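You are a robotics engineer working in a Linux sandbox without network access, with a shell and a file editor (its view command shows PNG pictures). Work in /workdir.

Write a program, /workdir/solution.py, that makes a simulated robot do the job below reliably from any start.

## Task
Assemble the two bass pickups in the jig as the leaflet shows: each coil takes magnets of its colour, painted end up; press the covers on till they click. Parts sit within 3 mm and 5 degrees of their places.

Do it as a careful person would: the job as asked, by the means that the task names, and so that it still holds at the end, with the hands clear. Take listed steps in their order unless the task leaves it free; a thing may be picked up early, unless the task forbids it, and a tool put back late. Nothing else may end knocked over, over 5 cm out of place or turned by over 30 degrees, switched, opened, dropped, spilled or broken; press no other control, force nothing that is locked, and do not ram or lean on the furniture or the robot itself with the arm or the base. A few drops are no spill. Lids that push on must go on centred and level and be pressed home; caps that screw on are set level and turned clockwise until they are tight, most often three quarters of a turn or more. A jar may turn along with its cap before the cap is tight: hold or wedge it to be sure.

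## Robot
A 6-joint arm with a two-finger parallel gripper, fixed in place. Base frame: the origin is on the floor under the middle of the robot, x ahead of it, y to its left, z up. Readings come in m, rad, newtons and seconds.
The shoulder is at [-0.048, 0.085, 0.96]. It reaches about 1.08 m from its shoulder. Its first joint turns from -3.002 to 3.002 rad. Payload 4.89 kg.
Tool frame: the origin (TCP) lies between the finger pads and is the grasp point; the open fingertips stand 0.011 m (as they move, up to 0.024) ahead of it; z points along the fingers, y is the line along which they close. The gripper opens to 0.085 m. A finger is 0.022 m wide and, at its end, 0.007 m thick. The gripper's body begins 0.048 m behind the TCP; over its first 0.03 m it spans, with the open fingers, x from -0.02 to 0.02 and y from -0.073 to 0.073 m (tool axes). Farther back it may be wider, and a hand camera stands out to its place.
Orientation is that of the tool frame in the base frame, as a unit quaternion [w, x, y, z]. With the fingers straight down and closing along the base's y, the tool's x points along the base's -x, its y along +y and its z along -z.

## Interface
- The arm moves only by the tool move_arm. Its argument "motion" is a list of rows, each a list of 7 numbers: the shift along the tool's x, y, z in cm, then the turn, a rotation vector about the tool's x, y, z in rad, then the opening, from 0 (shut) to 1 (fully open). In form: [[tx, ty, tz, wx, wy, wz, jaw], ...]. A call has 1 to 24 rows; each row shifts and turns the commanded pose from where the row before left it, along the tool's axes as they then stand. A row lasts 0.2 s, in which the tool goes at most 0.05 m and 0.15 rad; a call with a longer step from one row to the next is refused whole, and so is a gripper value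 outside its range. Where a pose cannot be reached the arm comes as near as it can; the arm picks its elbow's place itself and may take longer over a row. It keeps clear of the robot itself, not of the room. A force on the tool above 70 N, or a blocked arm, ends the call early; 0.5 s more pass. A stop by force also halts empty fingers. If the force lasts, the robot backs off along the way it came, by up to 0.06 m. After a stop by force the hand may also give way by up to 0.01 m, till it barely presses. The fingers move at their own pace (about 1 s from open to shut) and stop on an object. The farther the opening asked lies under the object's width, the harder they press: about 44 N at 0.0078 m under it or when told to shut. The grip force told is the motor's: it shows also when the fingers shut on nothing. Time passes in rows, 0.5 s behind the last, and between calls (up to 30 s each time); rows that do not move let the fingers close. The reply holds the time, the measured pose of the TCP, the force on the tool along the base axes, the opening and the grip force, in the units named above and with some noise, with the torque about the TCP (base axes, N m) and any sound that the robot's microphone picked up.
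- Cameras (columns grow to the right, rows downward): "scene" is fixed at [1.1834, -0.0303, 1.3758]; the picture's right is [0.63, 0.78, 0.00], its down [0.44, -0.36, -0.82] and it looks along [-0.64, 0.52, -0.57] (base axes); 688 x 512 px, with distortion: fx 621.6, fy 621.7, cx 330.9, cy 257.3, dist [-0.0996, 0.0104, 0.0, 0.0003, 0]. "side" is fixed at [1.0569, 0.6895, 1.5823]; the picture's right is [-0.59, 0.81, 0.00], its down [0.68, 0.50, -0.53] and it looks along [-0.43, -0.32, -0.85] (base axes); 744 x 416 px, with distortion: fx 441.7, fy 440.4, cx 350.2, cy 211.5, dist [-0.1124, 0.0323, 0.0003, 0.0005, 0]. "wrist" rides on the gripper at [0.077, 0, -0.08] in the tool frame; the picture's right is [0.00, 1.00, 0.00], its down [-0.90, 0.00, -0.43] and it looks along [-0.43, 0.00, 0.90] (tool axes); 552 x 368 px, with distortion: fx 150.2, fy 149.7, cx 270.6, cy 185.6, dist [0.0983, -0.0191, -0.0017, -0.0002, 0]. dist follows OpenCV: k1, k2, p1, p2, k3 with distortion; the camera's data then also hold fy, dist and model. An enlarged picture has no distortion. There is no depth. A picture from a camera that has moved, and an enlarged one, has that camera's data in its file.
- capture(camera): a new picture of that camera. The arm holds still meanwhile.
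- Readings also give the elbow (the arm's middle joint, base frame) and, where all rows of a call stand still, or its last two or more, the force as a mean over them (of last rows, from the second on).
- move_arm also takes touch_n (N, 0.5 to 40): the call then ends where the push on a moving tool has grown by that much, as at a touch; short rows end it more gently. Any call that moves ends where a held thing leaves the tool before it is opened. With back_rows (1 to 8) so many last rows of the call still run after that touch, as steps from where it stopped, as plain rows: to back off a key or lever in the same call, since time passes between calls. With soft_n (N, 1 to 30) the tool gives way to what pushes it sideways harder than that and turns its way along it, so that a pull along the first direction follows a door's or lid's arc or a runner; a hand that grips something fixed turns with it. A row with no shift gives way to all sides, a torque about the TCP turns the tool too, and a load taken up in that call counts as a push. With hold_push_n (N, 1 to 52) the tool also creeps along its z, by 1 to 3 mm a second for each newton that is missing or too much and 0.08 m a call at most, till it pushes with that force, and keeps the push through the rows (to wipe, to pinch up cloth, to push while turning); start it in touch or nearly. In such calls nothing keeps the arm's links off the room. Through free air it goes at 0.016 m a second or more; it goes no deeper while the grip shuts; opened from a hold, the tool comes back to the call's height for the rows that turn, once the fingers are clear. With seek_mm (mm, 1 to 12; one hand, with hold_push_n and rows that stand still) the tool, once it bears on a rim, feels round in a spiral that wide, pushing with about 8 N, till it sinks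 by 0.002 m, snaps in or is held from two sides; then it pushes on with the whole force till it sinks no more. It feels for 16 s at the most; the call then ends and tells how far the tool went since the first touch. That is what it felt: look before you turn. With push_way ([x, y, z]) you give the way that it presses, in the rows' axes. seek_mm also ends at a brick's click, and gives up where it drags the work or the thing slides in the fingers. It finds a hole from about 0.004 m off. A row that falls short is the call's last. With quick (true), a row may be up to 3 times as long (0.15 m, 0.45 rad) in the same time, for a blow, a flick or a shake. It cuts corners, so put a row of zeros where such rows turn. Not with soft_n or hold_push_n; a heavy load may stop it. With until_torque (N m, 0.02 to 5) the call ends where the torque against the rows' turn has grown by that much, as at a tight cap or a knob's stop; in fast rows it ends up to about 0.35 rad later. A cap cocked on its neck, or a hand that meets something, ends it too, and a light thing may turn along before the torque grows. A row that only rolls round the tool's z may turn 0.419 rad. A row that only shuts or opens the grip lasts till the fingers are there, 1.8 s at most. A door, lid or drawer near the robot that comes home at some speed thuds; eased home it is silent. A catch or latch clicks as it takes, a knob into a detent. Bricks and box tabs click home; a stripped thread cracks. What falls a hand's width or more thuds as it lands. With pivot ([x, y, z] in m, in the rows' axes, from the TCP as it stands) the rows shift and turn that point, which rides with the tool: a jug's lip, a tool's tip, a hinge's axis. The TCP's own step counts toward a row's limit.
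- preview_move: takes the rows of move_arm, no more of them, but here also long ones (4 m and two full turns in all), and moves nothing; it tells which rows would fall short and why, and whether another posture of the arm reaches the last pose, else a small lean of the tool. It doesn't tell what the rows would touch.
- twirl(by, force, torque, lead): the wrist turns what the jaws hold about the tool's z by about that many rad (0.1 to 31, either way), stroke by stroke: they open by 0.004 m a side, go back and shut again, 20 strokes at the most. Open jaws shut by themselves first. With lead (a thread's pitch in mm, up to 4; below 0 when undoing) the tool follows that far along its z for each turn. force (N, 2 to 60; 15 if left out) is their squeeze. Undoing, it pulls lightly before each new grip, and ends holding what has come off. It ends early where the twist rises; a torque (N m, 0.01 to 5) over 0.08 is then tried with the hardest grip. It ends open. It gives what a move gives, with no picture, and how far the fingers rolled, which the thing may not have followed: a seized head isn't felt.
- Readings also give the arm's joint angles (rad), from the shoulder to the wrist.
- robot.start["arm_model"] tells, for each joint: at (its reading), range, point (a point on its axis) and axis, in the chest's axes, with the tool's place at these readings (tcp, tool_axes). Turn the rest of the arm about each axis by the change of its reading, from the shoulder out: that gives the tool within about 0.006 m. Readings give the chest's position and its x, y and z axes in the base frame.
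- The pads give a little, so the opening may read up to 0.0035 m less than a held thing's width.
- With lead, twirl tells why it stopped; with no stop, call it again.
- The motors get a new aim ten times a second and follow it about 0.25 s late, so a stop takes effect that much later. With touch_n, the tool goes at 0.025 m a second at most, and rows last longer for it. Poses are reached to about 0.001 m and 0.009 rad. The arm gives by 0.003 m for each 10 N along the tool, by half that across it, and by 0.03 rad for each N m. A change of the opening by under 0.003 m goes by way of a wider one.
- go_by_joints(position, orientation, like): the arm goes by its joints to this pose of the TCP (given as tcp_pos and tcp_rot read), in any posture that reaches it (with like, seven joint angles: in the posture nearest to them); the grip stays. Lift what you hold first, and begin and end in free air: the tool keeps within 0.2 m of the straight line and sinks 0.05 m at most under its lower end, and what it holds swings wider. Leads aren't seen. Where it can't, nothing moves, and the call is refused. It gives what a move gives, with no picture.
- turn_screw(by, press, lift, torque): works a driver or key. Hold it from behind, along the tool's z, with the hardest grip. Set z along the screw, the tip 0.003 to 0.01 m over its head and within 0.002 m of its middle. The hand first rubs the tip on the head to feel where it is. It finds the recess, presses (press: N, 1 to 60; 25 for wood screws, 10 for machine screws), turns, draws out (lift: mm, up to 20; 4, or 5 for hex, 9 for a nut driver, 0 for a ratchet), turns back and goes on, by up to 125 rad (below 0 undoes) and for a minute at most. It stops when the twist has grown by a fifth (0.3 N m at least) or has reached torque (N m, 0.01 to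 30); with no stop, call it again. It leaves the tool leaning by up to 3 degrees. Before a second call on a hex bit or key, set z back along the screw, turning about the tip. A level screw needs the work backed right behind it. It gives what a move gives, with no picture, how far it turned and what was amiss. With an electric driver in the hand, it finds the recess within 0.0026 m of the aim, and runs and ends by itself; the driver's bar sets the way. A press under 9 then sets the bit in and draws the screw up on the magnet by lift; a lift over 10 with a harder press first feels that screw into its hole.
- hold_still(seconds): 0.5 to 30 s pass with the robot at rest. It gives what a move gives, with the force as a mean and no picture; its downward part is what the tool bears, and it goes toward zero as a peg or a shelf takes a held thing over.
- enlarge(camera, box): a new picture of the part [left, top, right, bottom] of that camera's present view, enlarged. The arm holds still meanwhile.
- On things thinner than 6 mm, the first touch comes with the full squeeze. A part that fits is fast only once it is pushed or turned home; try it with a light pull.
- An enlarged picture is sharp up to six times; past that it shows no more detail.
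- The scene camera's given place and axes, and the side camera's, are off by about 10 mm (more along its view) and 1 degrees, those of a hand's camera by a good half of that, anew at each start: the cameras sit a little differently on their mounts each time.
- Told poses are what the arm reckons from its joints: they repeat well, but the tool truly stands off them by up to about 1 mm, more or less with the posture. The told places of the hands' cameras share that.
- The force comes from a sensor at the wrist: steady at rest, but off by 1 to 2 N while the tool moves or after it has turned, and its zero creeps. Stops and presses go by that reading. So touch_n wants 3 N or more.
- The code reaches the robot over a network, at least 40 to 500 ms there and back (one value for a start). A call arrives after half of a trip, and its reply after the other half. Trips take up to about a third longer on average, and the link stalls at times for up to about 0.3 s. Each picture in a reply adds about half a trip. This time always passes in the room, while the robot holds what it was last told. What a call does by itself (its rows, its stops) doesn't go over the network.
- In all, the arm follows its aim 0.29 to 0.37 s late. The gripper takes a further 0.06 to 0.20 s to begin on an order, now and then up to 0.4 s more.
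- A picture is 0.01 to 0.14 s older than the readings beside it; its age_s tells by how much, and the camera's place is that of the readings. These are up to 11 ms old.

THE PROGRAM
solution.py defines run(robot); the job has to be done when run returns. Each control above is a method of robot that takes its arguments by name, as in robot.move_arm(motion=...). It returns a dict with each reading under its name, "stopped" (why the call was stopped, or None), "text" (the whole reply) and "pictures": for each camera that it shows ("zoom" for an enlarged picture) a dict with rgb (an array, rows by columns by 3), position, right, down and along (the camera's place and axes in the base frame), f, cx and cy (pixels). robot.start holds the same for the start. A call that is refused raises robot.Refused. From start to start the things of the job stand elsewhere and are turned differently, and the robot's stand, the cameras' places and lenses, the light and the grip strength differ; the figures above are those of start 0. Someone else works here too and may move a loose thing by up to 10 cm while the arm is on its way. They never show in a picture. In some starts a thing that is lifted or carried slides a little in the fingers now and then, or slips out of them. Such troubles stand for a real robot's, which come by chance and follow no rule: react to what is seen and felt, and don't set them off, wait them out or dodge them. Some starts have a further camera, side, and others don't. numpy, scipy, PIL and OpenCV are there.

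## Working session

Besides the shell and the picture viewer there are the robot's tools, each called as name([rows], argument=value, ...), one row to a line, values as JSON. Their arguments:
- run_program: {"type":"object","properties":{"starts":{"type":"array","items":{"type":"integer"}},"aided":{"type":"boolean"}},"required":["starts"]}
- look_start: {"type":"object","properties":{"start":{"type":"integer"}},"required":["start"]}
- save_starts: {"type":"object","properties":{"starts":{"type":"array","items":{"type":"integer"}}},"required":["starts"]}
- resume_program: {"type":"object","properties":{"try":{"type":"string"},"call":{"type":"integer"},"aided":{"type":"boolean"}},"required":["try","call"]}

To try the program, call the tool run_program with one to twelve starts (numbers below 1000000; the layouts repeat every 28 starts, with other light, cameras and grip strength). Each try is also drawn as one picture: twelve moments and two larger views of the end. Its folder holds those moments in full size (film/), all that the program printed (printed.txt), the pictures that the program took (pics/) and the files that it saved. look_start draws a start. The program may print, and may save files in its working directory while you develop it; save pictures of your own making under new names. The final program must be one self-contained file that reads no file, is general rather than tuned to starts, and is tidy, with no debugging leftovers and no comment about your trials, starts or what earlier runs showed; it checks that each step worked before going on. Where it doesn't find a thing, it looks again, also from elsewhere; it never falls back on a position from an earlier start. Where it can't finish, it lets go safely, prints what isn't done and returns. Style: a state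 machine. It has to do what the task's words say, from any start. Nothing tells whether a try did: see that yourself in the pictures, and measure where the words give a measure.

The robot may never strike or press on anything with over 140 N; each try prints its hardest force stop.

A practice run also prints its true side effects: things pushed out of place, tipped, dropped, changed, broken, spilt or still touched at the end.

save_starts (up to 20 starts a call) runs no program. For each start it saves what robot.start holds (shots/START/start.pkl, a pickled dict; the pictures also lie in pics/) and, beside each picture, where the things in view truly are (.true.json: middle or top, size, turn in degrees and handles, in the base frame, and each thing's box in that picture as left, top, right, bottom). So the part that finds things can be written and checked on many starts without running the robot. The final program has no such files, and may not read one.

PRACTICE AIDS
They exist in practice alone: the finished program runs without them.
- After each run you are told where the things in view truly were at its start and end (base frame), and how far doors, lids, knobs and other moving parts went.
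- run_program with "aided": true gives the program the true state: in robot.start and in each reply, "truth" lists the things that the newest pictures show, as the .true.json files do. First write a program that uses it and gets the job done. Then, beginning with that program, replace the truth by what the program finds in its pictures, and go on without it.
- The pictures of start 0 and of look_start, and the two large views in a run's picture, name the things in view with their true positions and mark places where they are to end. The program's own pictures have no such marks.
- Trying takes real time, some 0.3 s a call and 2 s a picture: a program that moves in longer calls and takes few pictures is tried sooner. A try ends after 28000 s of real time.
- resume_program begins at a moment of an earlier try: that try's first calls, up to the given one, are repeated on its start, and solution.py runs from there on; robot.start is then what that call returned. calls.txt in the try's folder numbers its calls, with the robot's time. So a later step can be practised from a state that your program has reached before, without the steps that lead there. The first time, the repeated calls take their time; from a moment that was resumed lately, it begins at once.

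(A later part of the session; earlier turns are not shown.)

run_program(starts=[0])

```text
start 0: the program ran to its end; ended at 86 s after 48 calls; force stops 0; side effects: none; picture: runs/009_start0/film.png
truly, at the start (base frame, m): red pickup coil middle [0.671, 0.325, 0.748], turned 157.0 degrees; red pole magnet middle [0.747, 0.618, 0.75], turned 152.0 degrees; red pole magnet middle [0.879, 0.451, 0.75], turned -27.0 degrees; red pole magnet middle [0.58, 0.339, 0.75], turned 134.0 degrees; red pole magnet middle [0.6, 0.625, 0.75], turned 160.0 degrees; blue pickup coil middle [0.519, 0.614, 0.748], turned 177.0 degrees; blue pole magnet middle [0.634, 0.427, 0.75], turned -19.0 degrees; blue pole magnet middle [0.562, 0.529, 0.75], turned 76.0 degrees; blue pole magnet middle [0.737, 0.659, 0.75], turned -38.0 degrees; blue pole magnet middle [0.757, 0.333, 0.75], turned 64.0 degrees; black pickup cover middle [0.49, 0.405, 0.748], turned -180.0 degrees; cream pickup cover middle [0.523, 0.3, 0.748], turned 6.0 degrees
truly, at the end (base frame, m): red pickup coil middle [0.671, 0.325, 0.748], turned 157.0 degrees; red pole magnet middle [0.747, 0.618, 0.75], turned 152.0 degrees; red pole magnet middle [0.879, 0.451, 0.75], turned -27.0 degrees; red pole magnet middle [0.58, 0.339, 0.75], turned 134.0 degrees; red pole magnet middle [0.6, 0.625, 0.75], turned 160.0 degrees; blue pickup coil middle [0.665, 0.541, 0.768], turned 180.0 degrees; blue pole magnet middle [0.634, 0.427, 0.75], turned -19.0 degrees; blue pole magnet middle [0.562, 0.529, 0.75], turned 76.0 degrees; blue pole magnet middle [0.737, 0.659, 0.75], turned -38.0 degrees; blue pole magnet middle [0.757, 0.333, 0.75], turned 64.0 degrees; black pickup cover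 middle [0.49, 0.405, 0.748], turned -180.0 degrees; cream pickup cover middle [0.523, 0.3, 0.748], turned 6.0 degrees; magnet rack middle [0.81, 0.505, 0.744], turned 0.0 degrees; leaflet middle [0.672, 0.797, 0.873], turned 6.0 degrees; spare gear wheel middle [0.855, 0.335, 0.744], turned 180.0 degrees; scrap tray middle [0.96, 0.535, 0.754], turned 0.0 degrees
Traceback (most recent call last):
  File "solution.py", line 1122, in run
    try: job.run()
         ~~~~~~~^^
  File "solution.py", line 904, in run
    state = state()
  File "solution.py", line 976, in choose
    self.tool, cost, self.part = min(options, key=lambda option: option[1])
                                 ~~~^^^^^^^^^^^^^^^^^^^^^^^^^^^^^^^^^^^^^^^
ValueError: min() iterable argument is empty
```

```bash
cd /workdir; grep -v survey runs/009_start0/log.txt | cut -c1-200 | head -70
```

```text
[1]    >> {'mean force': [0.2, -0.38, 0.17]}
[4]    >> {'mean force': [0.13, 0.35, 0.92]}
[6]    >> {'mean force': [0.06, -0.55, -0.19]}
[8]    >> {'mean force': [0.6, -1.01, 0.07]}
[10]    >> {'mean force': [0.87, -1.97, -0.36]}
[12]    >> {'mean force': [1.02, -2.02, -0.63]}
[13] cal 6 [665.73 504.43 758.07] -8.44 0.22 [ 73.58   8.28 -80.03]
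[14]    >> {'mean force': [0.96, -1.43, -0.25]}
[16]    >> {'mean force': [0.72, -1.63, -0.65]}
[18]    >> {'mean force': [0.17, -1.39, -0.3]}
[20]    >> {'mean force': [0.32, -1.12, -0.61]}
[22]    >> {'mean force': [0.51, -1.29, -0.23]}
[24]    >> {'mean force': [0.63, -1.42, 0.05]}
[25] choose blue coil [519.34 614.86 746.7 ] cost 7.19 yaw 3.09 lean 0.31
[26]    >> {'mean force': [1.37, -2.08, -0.46]}
[28]    >> {'mean force': [0.98, -1.94, -0.58]}
[29] examine [519.49 614.26 746.79] [ 0.15 -0.6   0.09] foot -0.03 tilt 0.01 0.87
[32]    >> {'mean force': [-0.42, 0.03, 0.08]}
[32] grasp 20.70 34.40 [-0.3  0.1  0.1]
[32]  held [-0.06  0.31 28.82]
[33]    >> {'mean force': [-0.23, 0.06, -0.87]}
[34]  inhand [ 0.18 -0.41 -0.04] [-0.01 -0.14  0.36] [0.66 1.   0.96 1.   1.   1.  ] 20.70
[35]  settled [ 0.2   0.11 10.18  0.2   0.22 10.42] [-0.4  0.2 -0.7]
[36]  down True [-0.    0.01  0.98 -0.    0.12  1.22] [0.4 0.  1.2] None
[37]    >> {'mean force': [-1.42, -1.32, 7.92]}
[37]  push 10 [0.1  0.11 0.88 0.1  0.22 1.12] [-1.3 -1.3  7.6] None
[38]    >> {'mean force': [-3.96, -3.45, 16.98]}
[38]  push 20 [0.21 0.11 1.06 0.22 0.22 0.94] [-3.6 -3.2 18.8] None
[39]    >> {'mean force': [-0.09, -0.46, 0.15]}
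[40]    >> {'mean force': [0.02, -0.39, -0.43]}
[41]  inspect [ 0.13  0.21  0.98  0.07  0.14 -0.09] [0.61 1.   1.   1.   1.   1.  ]
[42]    >> {'mean force': [0.14, -0.25, -0.72]}
[43]  free [-0.3 -0.5 -0.6]
[44]  touch 1.78 [0.5 0.5 1.1]
[45]    >> {'mean force': [-1.32, -0.83, 6.77]}
[45]  press 8 1.78 [-1.9 -0.9  8. ] None
[46]    >> {'mean force': [-4.04, -2.99, 18.03]}
[46]  press 20 1.78 [-4.5 -3.2 19.5] None
[47]    >> {'mean force': [-0.14, 0.3, -0.12]}
[48]  inspect [ 0.11  0.21  0.65  0.06 -0.09 -0.02] [0.65 1.   0.   0.   1.   1.  ]
[48] PRINT Traceback (most recent call last):
  File "solution.py", line 1122, in run
    try: job.run()
         ~~~~~~~^^
  File "solution.py", line 904, in run
    state = state()
  File "solution.py", line 976, in choose
    self.tool, cost, self.part = min(options, key=lambda option: option[1])
                                 ~~~^^^^^^^^^^^^^^^^^^^^^^^^^^^^^^^^^^^^^^^
ValueError: min() iterable argument is empty
```

```bash
cd /workdir && ls && wc -l src/* dev/* && cat src/10_geometry.py src/20_fit.py
```

```text
build.sh
dev
pics
runs
shots
solution.py
src
start0
    165 src/10_geometry.py
    268 src/20_fit.py
    200 src/30_find.py
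    165 src/40_arm.py
     63 src/50_plan.py
    221 src/60_job.py
     47 dev/G.pkl
     43 dev/G2.pkl
     46 dev/base0.py
     29 dev/collect.py
     28 dev/exp.py
     84 dev/geo.py
     98 dev/geo2.py
     86 dev/geo3.py
     17 dev/lib.py
    319 dev/m1.png
  11567 dev/m2.png
     17 dev/mont.py
      9 dev/t1.py
      8 dev/t2.py
      8 dev/t3.py
      6 dev/t4.py
     21 dev/t5.py
     42 dev/tail.py
  13557 total
"""Assembles two bass pickups in their jig: coils, then pole magnets, then covers.

Lengths are in mm and angles in rad. A pose is a 4 x 4 matrix in the base frame.
"""
from dataclasses import dataclass, field

import cv2
import numpy as np
from scipy import ndimage
from scipy.optimize import least_squares
from scipy.spatial.transform import Rotation

# ---------------------------------------------------------------- poses

UP = np.array([0.0, 0.0, 1.0])
FINGERS_DOWN = np.diag([-1.0, 1.0, -1.0, 1.0])


def shift(x=0.0, y=0.0, z=0.0):
    pose = np.eye(4)
    pose[:3, 3] = x, y, z
    return pose


def turn(x=0.0, y=0.0, z=0.0):
    pose = np.eye(4)
    pose[:3, :3] = cv2.Rodrigues(np.array([x, y, z], float))[0]
    return pose


def motion(six):
    return shift(*six[:3]) @ turn(*six[3:])


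def inverse(pose):
    return np.linalg.inv(pose)


def difference(a, b):
    """Shift and rotation vector that lead from pose a to pose b, in the axes of a."""
    step = inverse(a) @ b
    return np.r_[step[:3, 3], Rotation.from_matrix(step[:3, :3]).as_rotvec()]


def placed(pose, points):
    return np.asarray(points, float) @ pose[:3, :3].T + pose[:3, 3]


def wrapped(angle, period=2 * np.pi):
    return (angle + period / 2) % period - period / 2


def heading(pose):
    """Turn about the vertical, read from the y axis, which stays level when the tool leans."""
    return np.arctan2(-pose[0, 1], pose[1, 1])


def tilt(pose):
    return np.arccos(np.clip(pose[2, 2], -1, 1))


def level_pose(position, yaw=0.0):
    return shift(*position) @ turn(z=yaw)


def tool_pose(position, yaw, lean=0.0):
    """Fingers down; a positive lean raises the hand camera's side."""
    return level_pose(position, yaw) @ FINGERS_DOWN @ turn(y=lean)


def apart(a, b):
    """Level distance between two poses."""
    return np.linalg.norm(a[:2, 3] - b[:2, 3])


# ---------------------------------------------------------------- shapes

def ring(radius, z, x=0.0, count=36):
    t = np.arange(count) * 2 * np.pi / count
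    return np.c_[x + radius * np.cos(t), radius * np.sin(t), np.full(count, z)]


def slab(length, width, corner, bottom, top, y=0.0):
    """Corner points of a block with rounded upright edges."""
    points = []
    for quarter, (sx, sy) in enumerate(((1, 1), (-1, 1), (-1, -1), (1, -1))):
        for t in (np.linspace(0, 1, 5) + quarter) * np.pi / 2:
            points += [(sx * (length / 2 - corner) + corner * np.cos(t),
                        sy * (width / 2 - corner) + corner * np.sin(t) + y, z) for z in (bottom, top)]
    return np.array(points)


def box(xs, ys, zs):
    return np.array([(x, y, z) for x in xs for y in ys for z in zs], float)


@dataclass
class Contour:
    """A convex body or a hole whose outline shows in a picture."""
    points: np.ndarray
    tone: str
    hole: bool = False
    behind: np.ndarray = None


COLOURS = ("blue", "red")
COVER_OF = {"blue": "cream", "red": "black"}
SEAT_Y = {"blue": 36.0, "red": -36.0}
SEAT_HEIGHT = 19.0
PLATE_SIZE = (150.0, 130.0)
PLATE_HEIGHT = 12.0
PIN_HEIGHT = 8.5
HOLES_X = (-28.5, -9.5, 9.5, 28.5)
MAGNET_RADIUS = 4.75
HEIGHT = {"coil": 15.5, "magnet": 19.0, "cover": 15.8}
LENGTH = {"coil": 114.0, "magnet": 9.5, "cover": 93.9}
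WIDTH = {"coil": 27.0, "magnet": 9.5, "cover": 26.3}
GRIP_WIDTH = {"coil": 21.0, "magnet": 9.5, "cover": 26.3}

# The jig's origin lies between the tops of its seats, a part's in the middle of its underside.
JIG = [Contour(slab(120, 20.1, 0.5, -6.6, 0, SEAT_Y[colour]), colour) for colour in COLOURS]
MAGNET_CAP = np.vstack([ring(4.75, 14.95), ring(4.75, 18.4), ring(4.15, 19)])
MAGNET_BODY = np.vstack([ring(4.15, 0), ring(4.75, 0.6), ring(4.75, 14.95)])


def contours(kind, colour):
    if kind == "magnet":
        return [Contour(MAGNET_CAP, colour), Contour(MAGNET_BODY, "any", behind=MAGNET_CAP)]
    top = HEIGHT[kind]
    if kind == "coil":
        return ([Contour(slab(88, 21.05, 4, top - 1.95, top), colour),
                 Contour(slab(114, 27.05, 6, 0, 2), "black", behind=slab(88, 21, 4, 2, top))]
                + [Contour(ring(4.87, top, x), "shade", hole=True) for x in HOLES_X])
    inside = "shade" if colour == "cream" else "any"
    return ([Contour(slab(93.9, 26.35, 3.9, 0, top), colour)]
            + [Contour(ring(5.13, top, x), inside, hole=True) for x in HOLES_X])


def bulk(kind):
    """Points whose hull holds the whole part."""
    if kind == "magnet":
        return np.vstack([MAGNET_CAP, MAGNET_BODY])
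    return slab(LENGTH[kind], WIDTH[kind], 4, 0, HEIGHT[kind])


FULL_OPENING = 85.0


def tip_depth(opening):
    """How far the fingertips stand ahead of the TCP."""
    return float(np.interp(opening, (0, 10, 25, 42, 60, 85), (24.3, 24.3, 23.9, 22.3, 19.0, 11.0)))


def hand_boxes(opening):
    """The gripper as blocks in the tool frame: x, y and z ranges."""
    tip, half = tip_depth(opening), opening / 2
    blocks = [((-38, 38), (-45, 45), (-150, -48))]
    for side in (-1, 1):
        blocks += [((-11, 11), (side * half, side * (half + 7)), (tip - 38, tip)),
                   ((-8, 8), (side * half, side * (half + 14)), (tip - 45, tip - 7)),
                   ((-14, 14), (side * half, side * (half + 25)), (tip - 55, tip - 36)),
                   ((-20, 20), (side * 8, side * (half / 2 + 52)), (tip - 105, tip - 55))]
    return blocks


# ---------------------------------------------------------------- pictures

TABLE_HUE = np.array([0.22, 0.11], np.float32)


def hue(rgb):
    """Blue against red and blue against green, as logarithms."""
    return np.log((rgb[..., 2:] + 6) / (rgb[..., :2] + 6))


def white_balance(picture):
    """Channel gains that give the blue-grey table, the commonest bluish thing, its usual hue."""
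    rgb = cv2.GaussianBlur(np.asarray(picture["rgb"], np.float32), (0, 0), 1.5).reshape(-1, 3)
    hues = hue(rgb[(rgb[:, 2] > 50) & (rgb[:, 2] < 190)])
    hues = hues[(hues[:, 0] > 0.04) & (hues[:, 0] < 0.6) & (hues[:, 1] > 0)]
    if len(hues) < 2000:
        return np.ones(3, np.float32)
    return np.r_[np.exp(np.median(hues, 0) - TABLE_HUE), 1].astype(np.float32)


class View:
    """A picture without distortion or colour cast, and the pose of the camera that took it."""

    def __init__(self, picture, gains, tool=None, mount=None, opening=FULL_OPENING):
        self.f = picture["f"]
        self.centre = np.array([picture["cx"], picture["cy"]]) - 0.5
        rgb = np.asarray(picture["rgb"])
        if picture.get("dist") is not None:
            lens = np.array([[self.f, 0, self.centre[0]], [0, self.f, self.centre[1]], [0, 0, 1]])
            rgb = cv2.undistort(rgb, lens, np.asarray(picture["dist"], float))
        self.rgb = rgb.astype(np.float32) * gains
        self.tool, self.opening = tool, opening
        self.hidden = np.zeros(rgb.shape[:2], np.uint8)
        self.camera = camera_pose(picture)
        if tool is not None:
            self.remount(mount)

    def remount(self, mount):
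        self.camera = self.tool @ mount
        self.hidden[:] = 0
        for block in hand_boxes(self.opening)[1:]:
            self.hide(placed(self.tool, box(*block)))

    def hide(self, points):
        cv2.fillConvexPoly(self.hidden, self.hull(points), 1)

    def hull(self, points):
        return cv2.convexHull(np.clip(self.project(points), -9000, 9000).round().astype(np.int32))

    def project(self, points):
        return project(self.camera, self.f, self.centre, points)

    def on_plane(self, pixels, z):
        """Where the rays through these pixels meet the level plane at height z."""
        flat = (np.atleast_2d(pixels) - self.centre) / self.f
        rays = np.c_[flat, np.ones(len(flat))] @ self.camera[:3, :3].T
        return self.camera[:3, 3] + rays * ((z - self.camera[2, 3]) / np.minimum(rays[:, 2:], -1e-3))

    def scale(self, point):
        """Pixels for each mm at this point."""
        return self.f / max((point - self.camera[:3, 3]) @ self.camera[:3, 2], 1.0)

    def shows(self, pixels, hidden=None):
        rows, columns = self.hidden.shape
        u, v = pixels[..., 0].round().astype(int), pixels[..., 1].round().astype(int)
        inside = (u >= 1) & (u < columns - 1) & (v >= 1) & (v < rows - 1)
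        hidden = self.hidden if hidden is None else hidden
        return inside & (hidden[np.clip(v, 0, rows - 1), np.clip(u, 0, columns - 1)] == 0)


def camera_pose(picture):
    pose = shift(*(np.asarray(picture["position"]) * 1000))
    pose[:3, :3] = Rotation.from_matrix(np.c_[picture["right"], picture["down"], picture["along"]]).as_matrix()
    return pose


def project(camera, f, centre, points):
    local = (points - camera[:3, 3]) @ camera[:3, :3]
    return centre + f * local[..., :2] / np.maximum(local[..., 2:], 1.0)


def sample(image, pixels):
    pixels = pixels.astype(np.float32)
    return cv2.remap(image, pixels[..., 0], pixels[..., 1], cv2.INTER_LINEAR, borderMode=cv2.BORDER_REPLICATE)


def strength(rgb, tone):
    """How much each pixel has of a tone, in a measure that hardly depends on the light."""
    r, g, b = rgb[..., 0], rgb[..., 1], rgb[..., 2]
    if tone == "red":
        return (r - g - np.abs(g - b)) / (r + g + 30)
    if tone == "blue":
        return (b - r) / (b + r + 20)
    if tone == "cream":
        return (g - b) / (g + b + 20) * 2
    if tone == "black":
        return -np.log(rgb.max(-1) + 10) / 2
    return -np.sqrt(rgb.max(-1)) / 10


# ---------------------------------------------------------------- fitting shapes to edges

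@dataclass
class Marks:
    """Outline points of a shape, and the pixels and directions of the edges found for them."""
    view: View
    points: np.ndarray
    pixels: np.ndarray
    normals: np.ndarray
    looked_for: int

    def misses(self, pose, camera=None):
        camera = self.view.camera if camera is None else camera
        drawn = project(camera, self.view.f, self.view.centre, placed(pose, self.points))
        return ((drawn - self.pixels) * self.normals).sum(1)


def outline(view, pose, contour):
    """Evenly spread points on the contour's outline, with their outward directions in the picture."""
    pixels = view.project(placed(pose, contour.points))
    first = cv2.convexHull(pixels.astype(np.float32), returnPoints=False)[:, 0]
    second = np.roll(first, -1)
    sides = pixels[second] - pixels[first]
    lengths = np.linalg.norm(sides, axis=1) + 1e-9
    run = np.r_[0, np.cumsum(lengths)]
    stations = np.linspace(0, run[-1], int(np.clip(run[-1] / 4, 16, 250)), endpoint=False)
    k = np.searchsorted(run, stations, "right") - 1
    share = ((stations - run[k]) / lengths[k])[:, None]
    points = contour.points[first[k]] * (1 - share) + contour.points[second[k]] * share
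    return points, np.c_[sides[k, 1], -sides[k, 0]] / lengths[k, None]


def find_edges(view, pose, contour, reach):
    """Searches across the contour's outline, up to reach pixels either way, for its edge."""
    points, normals = outline(view, pose, contour)
    pixels = view.project(placed(pose, points))
    hidden = view.hidden
    if contour.behind is not None:
        hidden = cv2.fillConvexPoly(hidden.copy(), view.hull(placed(pose, contour.behind)), 1)
    seen = view.shows(pixels - 2 * normals, hidden) & view.shows(pixels + 3 * normals, hidden)
    if contour.hole:
        seen &= placed(inverse(pose), view.camera[:3, 3])[2] > contour.points[0, 2]
    steps = np.arange(-round(2 * reach) - 6, round(2 * reach) + 7) / 2
    colours = sample(view.rgb, pixels[:, None] + normals[:, None] * steps[:, None])
    if contour.tone in ("any", "black"):
        colours = ndimage.gaussian_filter1d(colours, 0.7, axis=0, mode="wrap")
    if contour.tone == "any":
        slope = np.linalg.norm(ndimage.gaussian_filter1d(np.log(colours + 10), 2, axis=1, order=1), axis=2) / 2
    else:
        slope = -ndimage.gaussian_filter1d(strength(colours, contour.tone), 1.5, axis=1, order=1)
    near = np.exp(-0.5 * (steps / (1.5 * reach)) ** 2)
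    rows = np.arange(len(points))
    best = (slope * near)[:, 6:-6].argmax(1) + 6
    across = colours[rows[:, None], best[:, None] + np.arange(-4, 5)]
    contrast = across[:, 0] - across[:, -1]
    inside = ((across - across[:, -1:]) * contrast[:, None]).sum(2) / ((contrast ** 2).sum(1)[:, None] + 1e-6)
    offsets = steps[best] + np.clip((inside.sum(1) - 4.5) / 2, -1.5, 1.5)
    found = seen & (slope[rows, best] > 0.014)
    return Marks(view, points[found], (pixels + normals * offsets[:, None])[found], normals[found], int(seen.sum()))


@dataclass
class Fit:
    """A fitted pose; support is, for each contour, the share of its outline that lies on an edge."""
    pose: np.ndarray
    support: np.ndarray
    marks: list


def fit(shape, guess, views, slack, reaches=(4, 2, 1, 0.5)):
    """Moves a shape from its guessed pose until its outlines lie on the edges in the views.

    slack tells how far the guess may be off along and about the shape's own axes.
    """
    slack = np.maximum(np.asarray(slack, float), 1e-5)
    nudges = np.diag([1e-2] * 3 + [1e-4] * 3)
    change = np.zeros(6)
    for reach in reaches:
        pose = guess @ motion(change)
        spans = [max(reach * view.scale(pose[:3, 3]), 2.0) for view in views]
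        marks = [[find_edges(view, pose, contour, span) for contour in shape] for view, span in zip(views, spans)]
        merged = [Marks(row[0].view, *(np.vstack([getattr(m, name) for m in row])
                                       for name in ("points", "pixels", "normals")), 0) for row in marks]
        spread = np.concatenate([np.full(len(m.points), max(span / 5, 0.5)) for m, span in zip(merged, spans)])

        def misses(six):
            moved = guess @ motion(six)
            return np.concatenate([m.misses(moved) for m in merged])

        for widen in (4, 2, 1, 1):
            now = misses(change)
            slopes = np.stack([(misses(change + nudge) - now) / nudge.sum() for nudge in nudges], 1)
            weighted = slopes.T / ((widen * spread) ** 2 + now ** 2) / 4
            change -= np.linalg.solve(weighted @ slopes + np.diag(slack ** -2), weighted @ now + change / slack ** 2)
    pose = guess @ motion(change)
    hits = [[(np.abs(m.misses(pose)) < max(1.0, 0.25 * m.view.scale(pose[:3, 3]))).sum() for m in row] for row in marks]
    wanted = [[m.looked_for for m in row] for row in marks]
    return Fit(pose, np.sum(hits, 0) / np.maximum(np.sum(wanted, 0), 8), merged)


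def blobs(mask, least):
    """Outlines of the patches in a mask that have at least so many pixels."""
    found = cv2.findContours(mask.astype(np.uint8), cv2.RETR_EXTERNAL, cv2.CHAIN_APPROX_NONE)[0]
    return [c[:, 0].astype(float) for c in found if cv2.contourArea(c) + len(c) / 2 >= least]


def footprint(view, blob, z):
    """Middle, length, width and direction of a patch, taken to lie at height z."""
    (x, y), (a, b), angle = cv2.minAreaRect(view.on_plane(blob, z)[:, :2].astype(np.float32))
    return np.array([x, y, z]), max(a, b), min(a, b), np.radians(angle + (90 if b > a else 0))


def mask(view, tone):
    """The pixels of a view that have a tone."""
    rgb = cv2.GaussianBlur(view.rgb, (0, 0), 0.7 if tone in COLOURS else 1.2)
    over_red, over_green = np.moveaxis(hue(rgb) - TABLE_HUE, -1, 0)
    redness, light = over_green - over_red, rgb.max(-1)
    if tone == "red":
        found = (redness > 0.5) & (over_green > -0.15 - 0.3 * redness)
    elif tone == "blue":
        found = (over_red > 0.2) & (over_green > 0.13)
    elif tone == "cream":
        found = (over_green < -0.24) & (redness < 0.28) & (light > 60)
    elif tone == "wood":
        found = (over_green < -0.4) & (redness > 0.28) & (light > 50)
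    elif tone == "black":
        found = (light < 100) & (over_red < -0.1) & (over_red > -0.45)
    else:
        found = (np.abs(over_red) < 0.09) & (np.abs(over_green) < 0.06) & (light > 35)
    return found & (view.hidden == 0)


def find_jig(view):
    """The jig is a red and a blue bar side by side; their distance tells how far away they are."""
    best = None
    blue_bars = blobs(mask(view, "blue"), 80)
    for red in blobs(mask(view, "red"), 80):
        for blue in blue_bars:
            below = view.camera[2, 3] - 100
            gap = np.linalg.norm(footprint(view, red, below)[0] - footprint(view, blue, below)[0])
            z = view.camera[2, 3] - 100 * (SEAT_Y["blue"] - SEAT_Y["red"]) / max(gap, 1e-3)
            bars = footprint(view, red, z), footprint(view, blue, z)
            across = bars[1][0] - bars[0][0]
            yaw = np.arctan2(-across[0], across[1])
            if 600 < z < 950 and all(100 < length < 145 and 12 < width < 40 and abs(wrapped(way - yaw, np.pi)) < 0.15
                                     for _, length, width, way in bars):
                guess = level_pose((bars[0][0] + bars[1][0]) / 2, yaw)
                found = fit(JIG, guess, [view], (20, 20, 20, 0.03, 0.03, 0.1), (6, 4, 2, 1, 0.5))
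                if found.support.min() > (0.6 if best is None else best.support.min()):
                    best = found
    return best


def calibrate(mount, sightings):
    """The hand camera's true mount and the jig's pose, from fits of the jig in several views."""
    first = level_pose(sightings[0].pose[:3, 3], heading(sightings[0].pose))
    marks = [sighting.marks[0] for sighting in sightings]
    slack = np.array([8, 8, 8, 0.02, 0.02, 0.02, 50, 50, 50, 0.001, 0.001, 0.1])

    def misses(x):
        true_mount, jig = mount @ motion(x[:6]), first @ motion(x[6:])
        return np.concatenate([m.misses(jig, m.view.tool @ true_mount) for m in marks] + [x / slack])

    rough = least_squares(misses, np.zeros(12), x_scale=slack)
    fine = least_squares(misses, rough.x, x_scale=slack, loss="soft_l1", f_scale=0.7)
    return mount @ motion(fine.x[:6]), first @ motion(fine.x[6:]), np.median(np.abs(fine.fun))
```

```bash
cd /workdir && cat src/30_find.py src/40_arm.py
```

```text
# ---------------------------------------------------------------- finding the loose parts

@dataclass(eq=False)
class Part:
    kind: str
    colour: str
    pose: np.ndarray
    support: float = 1.0

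    @property
    def name(self):
        return f"{self.colour} {self.kind}"

    @property
    def middle(self):
        return placed(self.pose, (0, 0, HEIGHT[self.kind] / 2))

    @property
    def points(self):
        return placed(self.pose, bulk(self.kind))

    @property
    def upright(self):
        return tilt(self.pose) < 0.4


def grid(centre, radius, cell, z):
    span = np.arange(-radius, radius + cell / 2, cell)
    x, y = np.meshgrid(centre[0] + span, centre[1] + span)
    return np.stack([x, y, np.full_like(x, z)], -1)


def votes(views, masks, points):
    """For each point: in how many views it falls on the mask, and how many views show it."""
    hits, seen = np.zeros((2,) + points.shape[:-1], np.float32)
    for view, marked in zip(views, masks):
        pixels = view.project(points)
        shown = view.shows(pixels)
        hits += sample(marked.astype(np.float32), pixels) * shown
        seen += shown
    return hits, seen


def find_rectangles(views, tone, size, centre, radius, z, count=3):
    """Poses of the likeliest level rectangles of this tone and size at height z."""
    cell = 2.0
    points = grid(centre, radius + size[0] / 2, cell, z)
    hits, seen = votes(views, [mask(view, tone) for view in views], points)
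    share = hits / np.maximum(seen, 1)
    around = grid((0, 0), cell * (np.hypot(*size) // (2 * cell) + 5), cell, 0)
    yaws = np.arange(36) * np.pi / 36
    scores = []
    for yaw in yaws:
        beyond = (np.abs(placed(turn(z=-yaw), around)[..., :2]) - np.array(size) / 2).max(-1)
        inner, border = beyond < 0, (beyond > 1) & (beyond < 8)
        scores.append(cv2.filter2D(share, -1, inner / inner.sum() - border / border.sum(),
                                   borderType=cv2.BORDER_CONSTANT))
    best, way = np.max(scores, 0), np.argmax(scores, 0)
    poses = []
    while len(poses) < count and best.max() > 0.3:
        peak = np.unravel_index(best.argmax(), best.shape)
        poses.append(level_pose(points[peak], yaws[way[peak]]))
        best[np.linalg.norm(points - points[peak], axis=-1) < size[0] / 3] = 0
    return poses


def find_long_part(views, kind, colour, centre, radius, table):
    """The coil or cover of a colour that lies with its holes up, on the table or on something low."""
    shape = contours(kind, colour)
    size = (88, 21) if kind == "coil" else (LENGTH[kind], WIDTH[kind])
    holes = np.array([contour.hole for contour in shape])
    best = None
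    for foot in (table, table + 14, table + 28):
        for top in find_rectangles(views, colour, size, centre, radius, foot + HEIGHT[kind]):
            found = fit(shape[:1], top @ shift(z=-HEIGHT[kind]), views, (5, 5, 6, 0.1, 0.1, 0.1), (6, 4, 2))
            found = fit(shape, found.pose, views, (3, 3, 3, 0.1, 0.1, 0.05), (2, 1, 0.5))
            support = min(found.support[0], found.support[holes].mean() + 0.15)
            if support > (0.55 if best is None else best.support):
                best = Part(kind, colour, found.pose, support)
            if support > 0.75:
                return best
    return best


def find_caps(views, colour, centre, radius, table):
    """Places at which several views agree on a patch of paint as small as a magnet's end."""
    spots = []
    for view in views:
        patches = [b for b in blobs(mask(view, colour), 6) if 3.5 < footprint(view, b, table + 15)[1] < 22]
        spots.append(np.array([cv2.minAreaRect(b.astype(np.float32))[0] for b in patches]).reshape(-1, 2))
    heights = table + np.arange(0, 60.0)
    caps = []
    for view, own in zip(views, spots):
        for spot in own:
            ray = np.vstack([view.on_plane(spot, z) for z in heights])
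            gaps = np.array([np.linalg.norm(other.project(ray)[:, None] - theirs, axis=2).min(1) / other.scale(ray[15])
                             for other, theirs in zip(views, spots) if len(theirs)])
            agreement = np.maximum(1 - (gaps / 3.5) ** 2, 0).sum(0)
            k = agreement.argmax()
            if agreement[k] > 1.4 and np.linalg.norm(ray[k, :2] - centre[:2]) < radius:
                caps.append((agreement[k], ray[k]))
    kept = []
    for _, cap in sorted(caps, key=lambda pair: -pair[0]):
        if all(np.linalg.norm((cap - other) * (1, 1, 0.3)) > 7 for other in kept):
            kept.append(cap)
    return kept


def magnet_guesses(views, cap, table):
    """Poses that a magnet may have whose painted end is seen here."""
    poses = []
    if cap[2] > table + 9:
        poses.append(shift(*cap) @ shift(z=-17))
    lying = [shift(*cap[:2], max(cap[2], table + MAGNET_RADIUS)) @ turn(z=yaw) @ turn(y=np.pi / 2) @ shift(z=-17)
             for yaw in np.arange(24) * np.pi / 12]
    body = contours("magnet", "any")[1]

    def edges(pose):
        marks = [find_edges(view, pose, body, 2 * view.scale(cap)) for view in views]
        return sum((np.abs(m.misses(pose)) < 1.2 * m.view.scale(cap)).sum() for m in marks)

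    yield from poses
    yield from sorted(lying, key=edges)[-3:]
    yield shift(*cap) @ turn(y=np.pi) @ shift(z=-17)


def find_magnets(views, colour, centre, radius, terrain):
    shape, table = contours("magnet", colour), terrain.table
    magnets = []
    for cap in filter(terrain.on_open_ground, find_caps(views, colour, centre, radius, table)):
        showing = [view for view in views if view.shows(view.project(cap))]
        best = None
        for guess in magnet_guesses(showing, cap, table):
            standing = abs(guess[2, 2]) > 0.5
            slack = (3, 3, 3, 0, 0, 0) if standing else (2, 3, 3, 0.2, 0.02, 0)
            found = fit(shape[:1] if standing else shape, guess, showing, slack, (3, 1.5))
            found = fit(shape, found.pose, showing, slack, (1, 0.5))
            support = found.support @ ((0.75, 0.25) if guess[2, 2] > 0.5 else (0.4, 0.6))
            if support > (0.55 if best is None else best.support):
                best = Part("magnet", colour, found.pose, support)
            if support > 0.88:
                break
        if best is not None:
            magnets.append(best)
    return magnets


def find_parts(views, kind, colour, centre, radius, terrain):
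    if kind == "magnet":
        return find_magnets(views, colour, centre, radius, terrain)
    part = find_long_part(views, kind, colour, centre, radius, terrain.table)
    return [] if part is None else [part]


KIT = ([("coil", colour) for colour in COLOURS] + [("magnet", colour) for colour in COLOURS]
       + [("cover", COVER_OF[colour]) for colour in COLOURS])
RACK_SIZE, RACK_HEIGHT = (160.0, 80.0), 9.0


class Terrain:
    """Heights of whatever stands round the jig, apart from the kit's loose parts.

    Space is free where some view sees the table through it.
    """
    CELL, RADIUS = 5.0, 420.0

    def __init__(self, views, jig, parts):
        self.table = jig[2, 3] - SEAT_HEIGHT
        self.points = grid(jig[:2, 3], self.RADIUS, self.CELL, self.table)
        boards = [(jig @ shift(z=-SEAT_HEIGHT), PLATE_SIZE, PLATE_HEIGHT)]
        for rack in find_rectangles(views, "wood", RACK_SIZE, jig[:2, 3], 260, self.table + RACK_HEIGHT, 1):
            boards.append((rack @ shift(z=-RACK_HEIGHT), RACK_SIZE, RACK_HEIGHT))
        known = [part.points for part in parts]
        known += [placed(pose, slab(size[0] + 4, size[1] + 4, 1, 0, height)) for pose, size, height in boards]
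        clear = []
        for view in views:
            marked = cv2.morphologyEx(mask(view, "table").astype(np.uint8), cv2.MORPH_OPEN, np.ones((4, 4)))
            for points in known:
                cv2.fillConvexPoly(marked, view.hull(points), 1)
            clear.append(cv2.morphologyEx(marked, cv2.MORPH_CLOSE, np.ones((9, 9))))
        self.height = np.zeros(self.points.shape[:2])
        for level in np.arange(2.0, 140, 8):
            hits, seen = votes(views, clear, self.points + level * UP)
            stands_on_something = self.height > level - 5
            self.height[(hits < 0.5) & (stands_on_something | ((seen > 1) & (level < 70)))] = level + 4
        for pose, size, height in boards:
            within = (np.abs(placed(inverse(pose), self.points)[..., :2]) < np.array(size) / 2).all(-1)
            self.height[within] = np.maximum(self.height[within], height)

    def under(self, points):
        """The terrain's height over the table below each point."""
        cells = ((points[..., :2] - self.points[0, 0, :2]) / self.CELL).round().astype(int)
        cells = np.clip(cells, 0, len(self.height) - 1)
        return self.height[cells[..., 1], cells[..., 0]]

    def on_open_ground(self, point):
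        """False for a spot on something tall, such as a drawing on the leaflet."""
        return (self.under(point + ring(22, 0)) <= PLATE_HEIGHT).mean() > 0.15


# ---------------------------------------------------------------- arm

class Trouble(Exception):
    """A step did not work out."""


class Reach:
    """Which tool poses the arm can take in its present posture."""

    def __init__(self, start):
        model = start["arm_model"]
        points = (np.array(model["point"]) + start["chest position"]) * 1000
        tcp = (np.array(model["tcp"]) + start["chest position"]) * 1000
        sideways, outward, along = np.array(model["axis"][1]), -np.array(model["axis"][5]), np.array(model["axis"][6])
        self.shoulder = np.r_[points[0, :2], points[1, 2]]
        self.span = sum(np.linalg.norm(np.cross(points[b] - points[a], sideways)) for a, b in ((1, 3), (3, 4)))
        self.offset = (tcp - points[0]) @ sideways
        self.wrist = (tcp - points[4]) @ outward
        self.hand = (tcp - points[5]) @ along
        self.roll_limit = model["range"][6][1]

    def posture(self, pose):
        """Angle of the first joint, share of the arm's full span, angle of the last joint."""
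        wrist = pose[:3, 3] - self.hand * pose[:3, 2] - self.shoulder
        radius = max(np.hypot(wrist[0], wrist[1]), abs(self.offset) + 1)
        swing = np.arctan2(wrist[1], wrist[0]) - np.arcsin(self.offset / radius)
        sideways = np.array([-np.sin(swing), np.cos(swing), 0])
        outward = np.cross(pose[:3, 2], sideways)
        outward /= np.linalg.norm(outward)
        stretch = np.linalg.norm(wrist - self.wrist * outward - self.offset * sideways) / self.span
        return swing, stretch, np.arctan2(pose[:3, 1] @ outward, -pose[:3, 0] @ outward)

    def allows(self, *poses):
        postures = [self.posture(pose) for pose in poses]
        return all(0.25 < stretch < 0.975 and abs(roll) < self.roll_limit - 0.2 for _, stretch, roll in postures)

    def yaw(self, pose):
        """The pose's heading, counted so that turning to it keeps the last joint in its range."""
        swing, _, roll = self.posture(pose)
        return swing - roll + wrapped(heading(pose) - swing + roll)


class Arm:
    """Moves the tool between poses and takes pictures with the hand's camera."""

    def __init__(self, robot):
        self.robot = robot
        self.reach = Reach(robot.start)
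        self.reading = robot.start
        self.aim = self.pose
        self.doubt = 0.3
        self.opening = self.width
        self.lens = robot.start["pictures"]["wrist"]
        self.mount = inverse(self.pose) @ camera_pose(self.lens)
        self.gains = None

    @property
    def pose(self):
        w, x, y, z = self.reading["tcp_rot"]
        pose = shift(*(np.array(self.reading["tcp_pos"]) * 1000))
        pose[:3, :3] = Rotation.from_quat([x, y, z, w]).as_matrix()
        return pose

    @property
    def width(self):
        return self.reading["gripper_width"] * 1000

    @property
    def force(self):
        return np.array(self.reading["force"])

    def row(self, six=(0,) * 6):
        jaw = min(max(self.opening / FULL_OPENING, 0.0), 1.0)
        return [float(v) / 10 for v in six[:3]] + [float(v) for v in six[3:]] + [float(jaw)]

    def way(self, start, goal, pace):
        """Poses, a row apart, on the straight line from start to goal."""
        yaws = np.array([self.reach.yaw(start), self.reach.yaw(goal)])
        leans = np.array([difference(tool_pose(p[:3, 3], yaw), p)[3:] for p, yaw in zip((start, goal), yaws)])
        places = np.array([start[:3, 3], goal[:3, 3]])
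        swept = abs(yaws[1] - yaws[0]) + np.linalg.norm(leans[1] - leans[0])
        count = int(max(np.linalg.norm(places[1] - places[0]) / pace, swept / 0.14)) + 1
        shares = [np.array([1 - k / count, k / count]) for k in range(1, count + 1)]
        return [tool_pose(share @ places, share @ yaws) @ turn(*(share @ leans)) for share in shares]

    def move(self, *goals, pace=45.0, rest=0, **options):
        """Goes through the goals in straight lines; returns whether it was stopped on the way."""
        rows = []
        for goal in goals:
            self.doubt = np.hypot(self.doubt, 0.05 + 0.004 * np.linalg.norm(goal[:3, 3] - self.aim[:3, 3]))
            for pose in self.way(self.aim, goal, pace):
                step = difference(self.aim, pose)
                step = np.r_[step[:3].round(1), step[3:].round(3)]
                self.aim = self.aim @ motion(step)
                rows.append(self.row(step))
        return self.send(rows + [self.row()] * rest, **options)

    def send(self, rows, **options):
        """Runs the rows, then corrects the reckoned aim by the measured pose."""
        for first in range(0, len(rows), 24):
            self.reading = self.robot.move_arm(motion=rows[first:first + 24], **options)
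            if self.reading["stopped"]:
                break
        stopped = bool(self.reading["stopped"])
        error = difference(self.aim, self.pose)
        if stopped or "hold_push_n" in options or np.linalg.norm(error[:3]) > 4 or np.linalg.norm(error[3:]) > 0.03:
            self.aim, self.doubt = self.pose, 0.3
        else:
            gain = self.doubt ** 2 / (self.doubt ** 2 + 0.3 ** 2)
            self.aim = self.aim @ motion(error * np.repeat([gain, 0.25], 3))
            self.doubt *= np.sqrt(1 - gain)
        return stopped

    def go(self, *goals, pace=45.0, rest=0):
        """A move through free air, which has to arrive."""
        stopped = self.move(*goals, pace=pace, rest=rest)
        error = difference(goals[-1], self.pose)
        if stopped or np.linalg.norm(error[:3]) > 8 or np.linalg.norm(error[3:]) > 0.05:
            raise Trouble(self.reading["stopped"] or "the arm fell short of its goal")

    def settle(self, goal, point=(0, 0, 0)):
        """Repeats a move until a point that rides on the tool is close to where it should be."""
        for _ in range(6):
            self.go(goal, rest=1)
            miss = placed(self.pose, point) - placed(goal, point)
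            if np.linalg.norm(miss[..., :2], axis=-1).max() < 0.3:
                return
            self.aim = self.aim @ motion(difference(self.aim, self.pose) * 0.6)

    def feel(self, goal, force, pace=2.0):
        """Moves slowly toward the goal; returns whether something was touched on the way."""
        stopped = self.move(goal, pace=pace, touch_n=force)
        if stopped and "force" not in self.reading["stopped"]:
            raise Trouble(self.reading["stopped"])
        return stopped

    def within_reach(self, pose):
        """The pose, drawn toward the shoulder as far as the arm needs."""
        inward = np.r_[self.reach.shoulder[:2] - pose[:2, 3], 0]
        for share in np.arange(0, 0.6, 0.01):
            nearer = shift(*(inward * share)) @ pose
            if self.reach.allows(nearer):
                return nearer
        raise Trouble("a pose is out of reach")

    def grip(self, opening):
        self.opening = opening
        self.send([self.row()] * 3)

    def picture(self, points):
        """An enlarged picture, from the hand's camera, of the region round these points."""
        lens = self.lens
        size = np.array(lens["rgb"].shape[1::-1])
        flat = np.clip(project(self.pose @ self.mount, 1.0, np.zeros(2), points), -1.5, 1.5)
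        low, high = flat.min(0), flat.max(0)
        middle, half = (low + high) / 2, np.maximum((high - low) / 2, size / lens["f"] / 13)
        corners = np.array([middle - half, middle + half])
        corners *= 1 + lens.get("dist", (0,))[0] * np.minimum((corners ** 2).sum(1, keepdims=True), 1.2)
        pixels = np.clip(corners * lens["f"] + (lens["cx"], lens["cy"]), [(0, 0), (30, 30)], [size - 30, size])
        reply = self.robot.enlarge(camera="wrist", box=[int(v) for v in pixels.round().ravel()])
        if self.gains is None:
            self.gains = white_balance(reply["pictures"]["zoom"])
        return View(reply["pictures"]["zoom"], self.gains, self.pose, self.mount, self.width)
```

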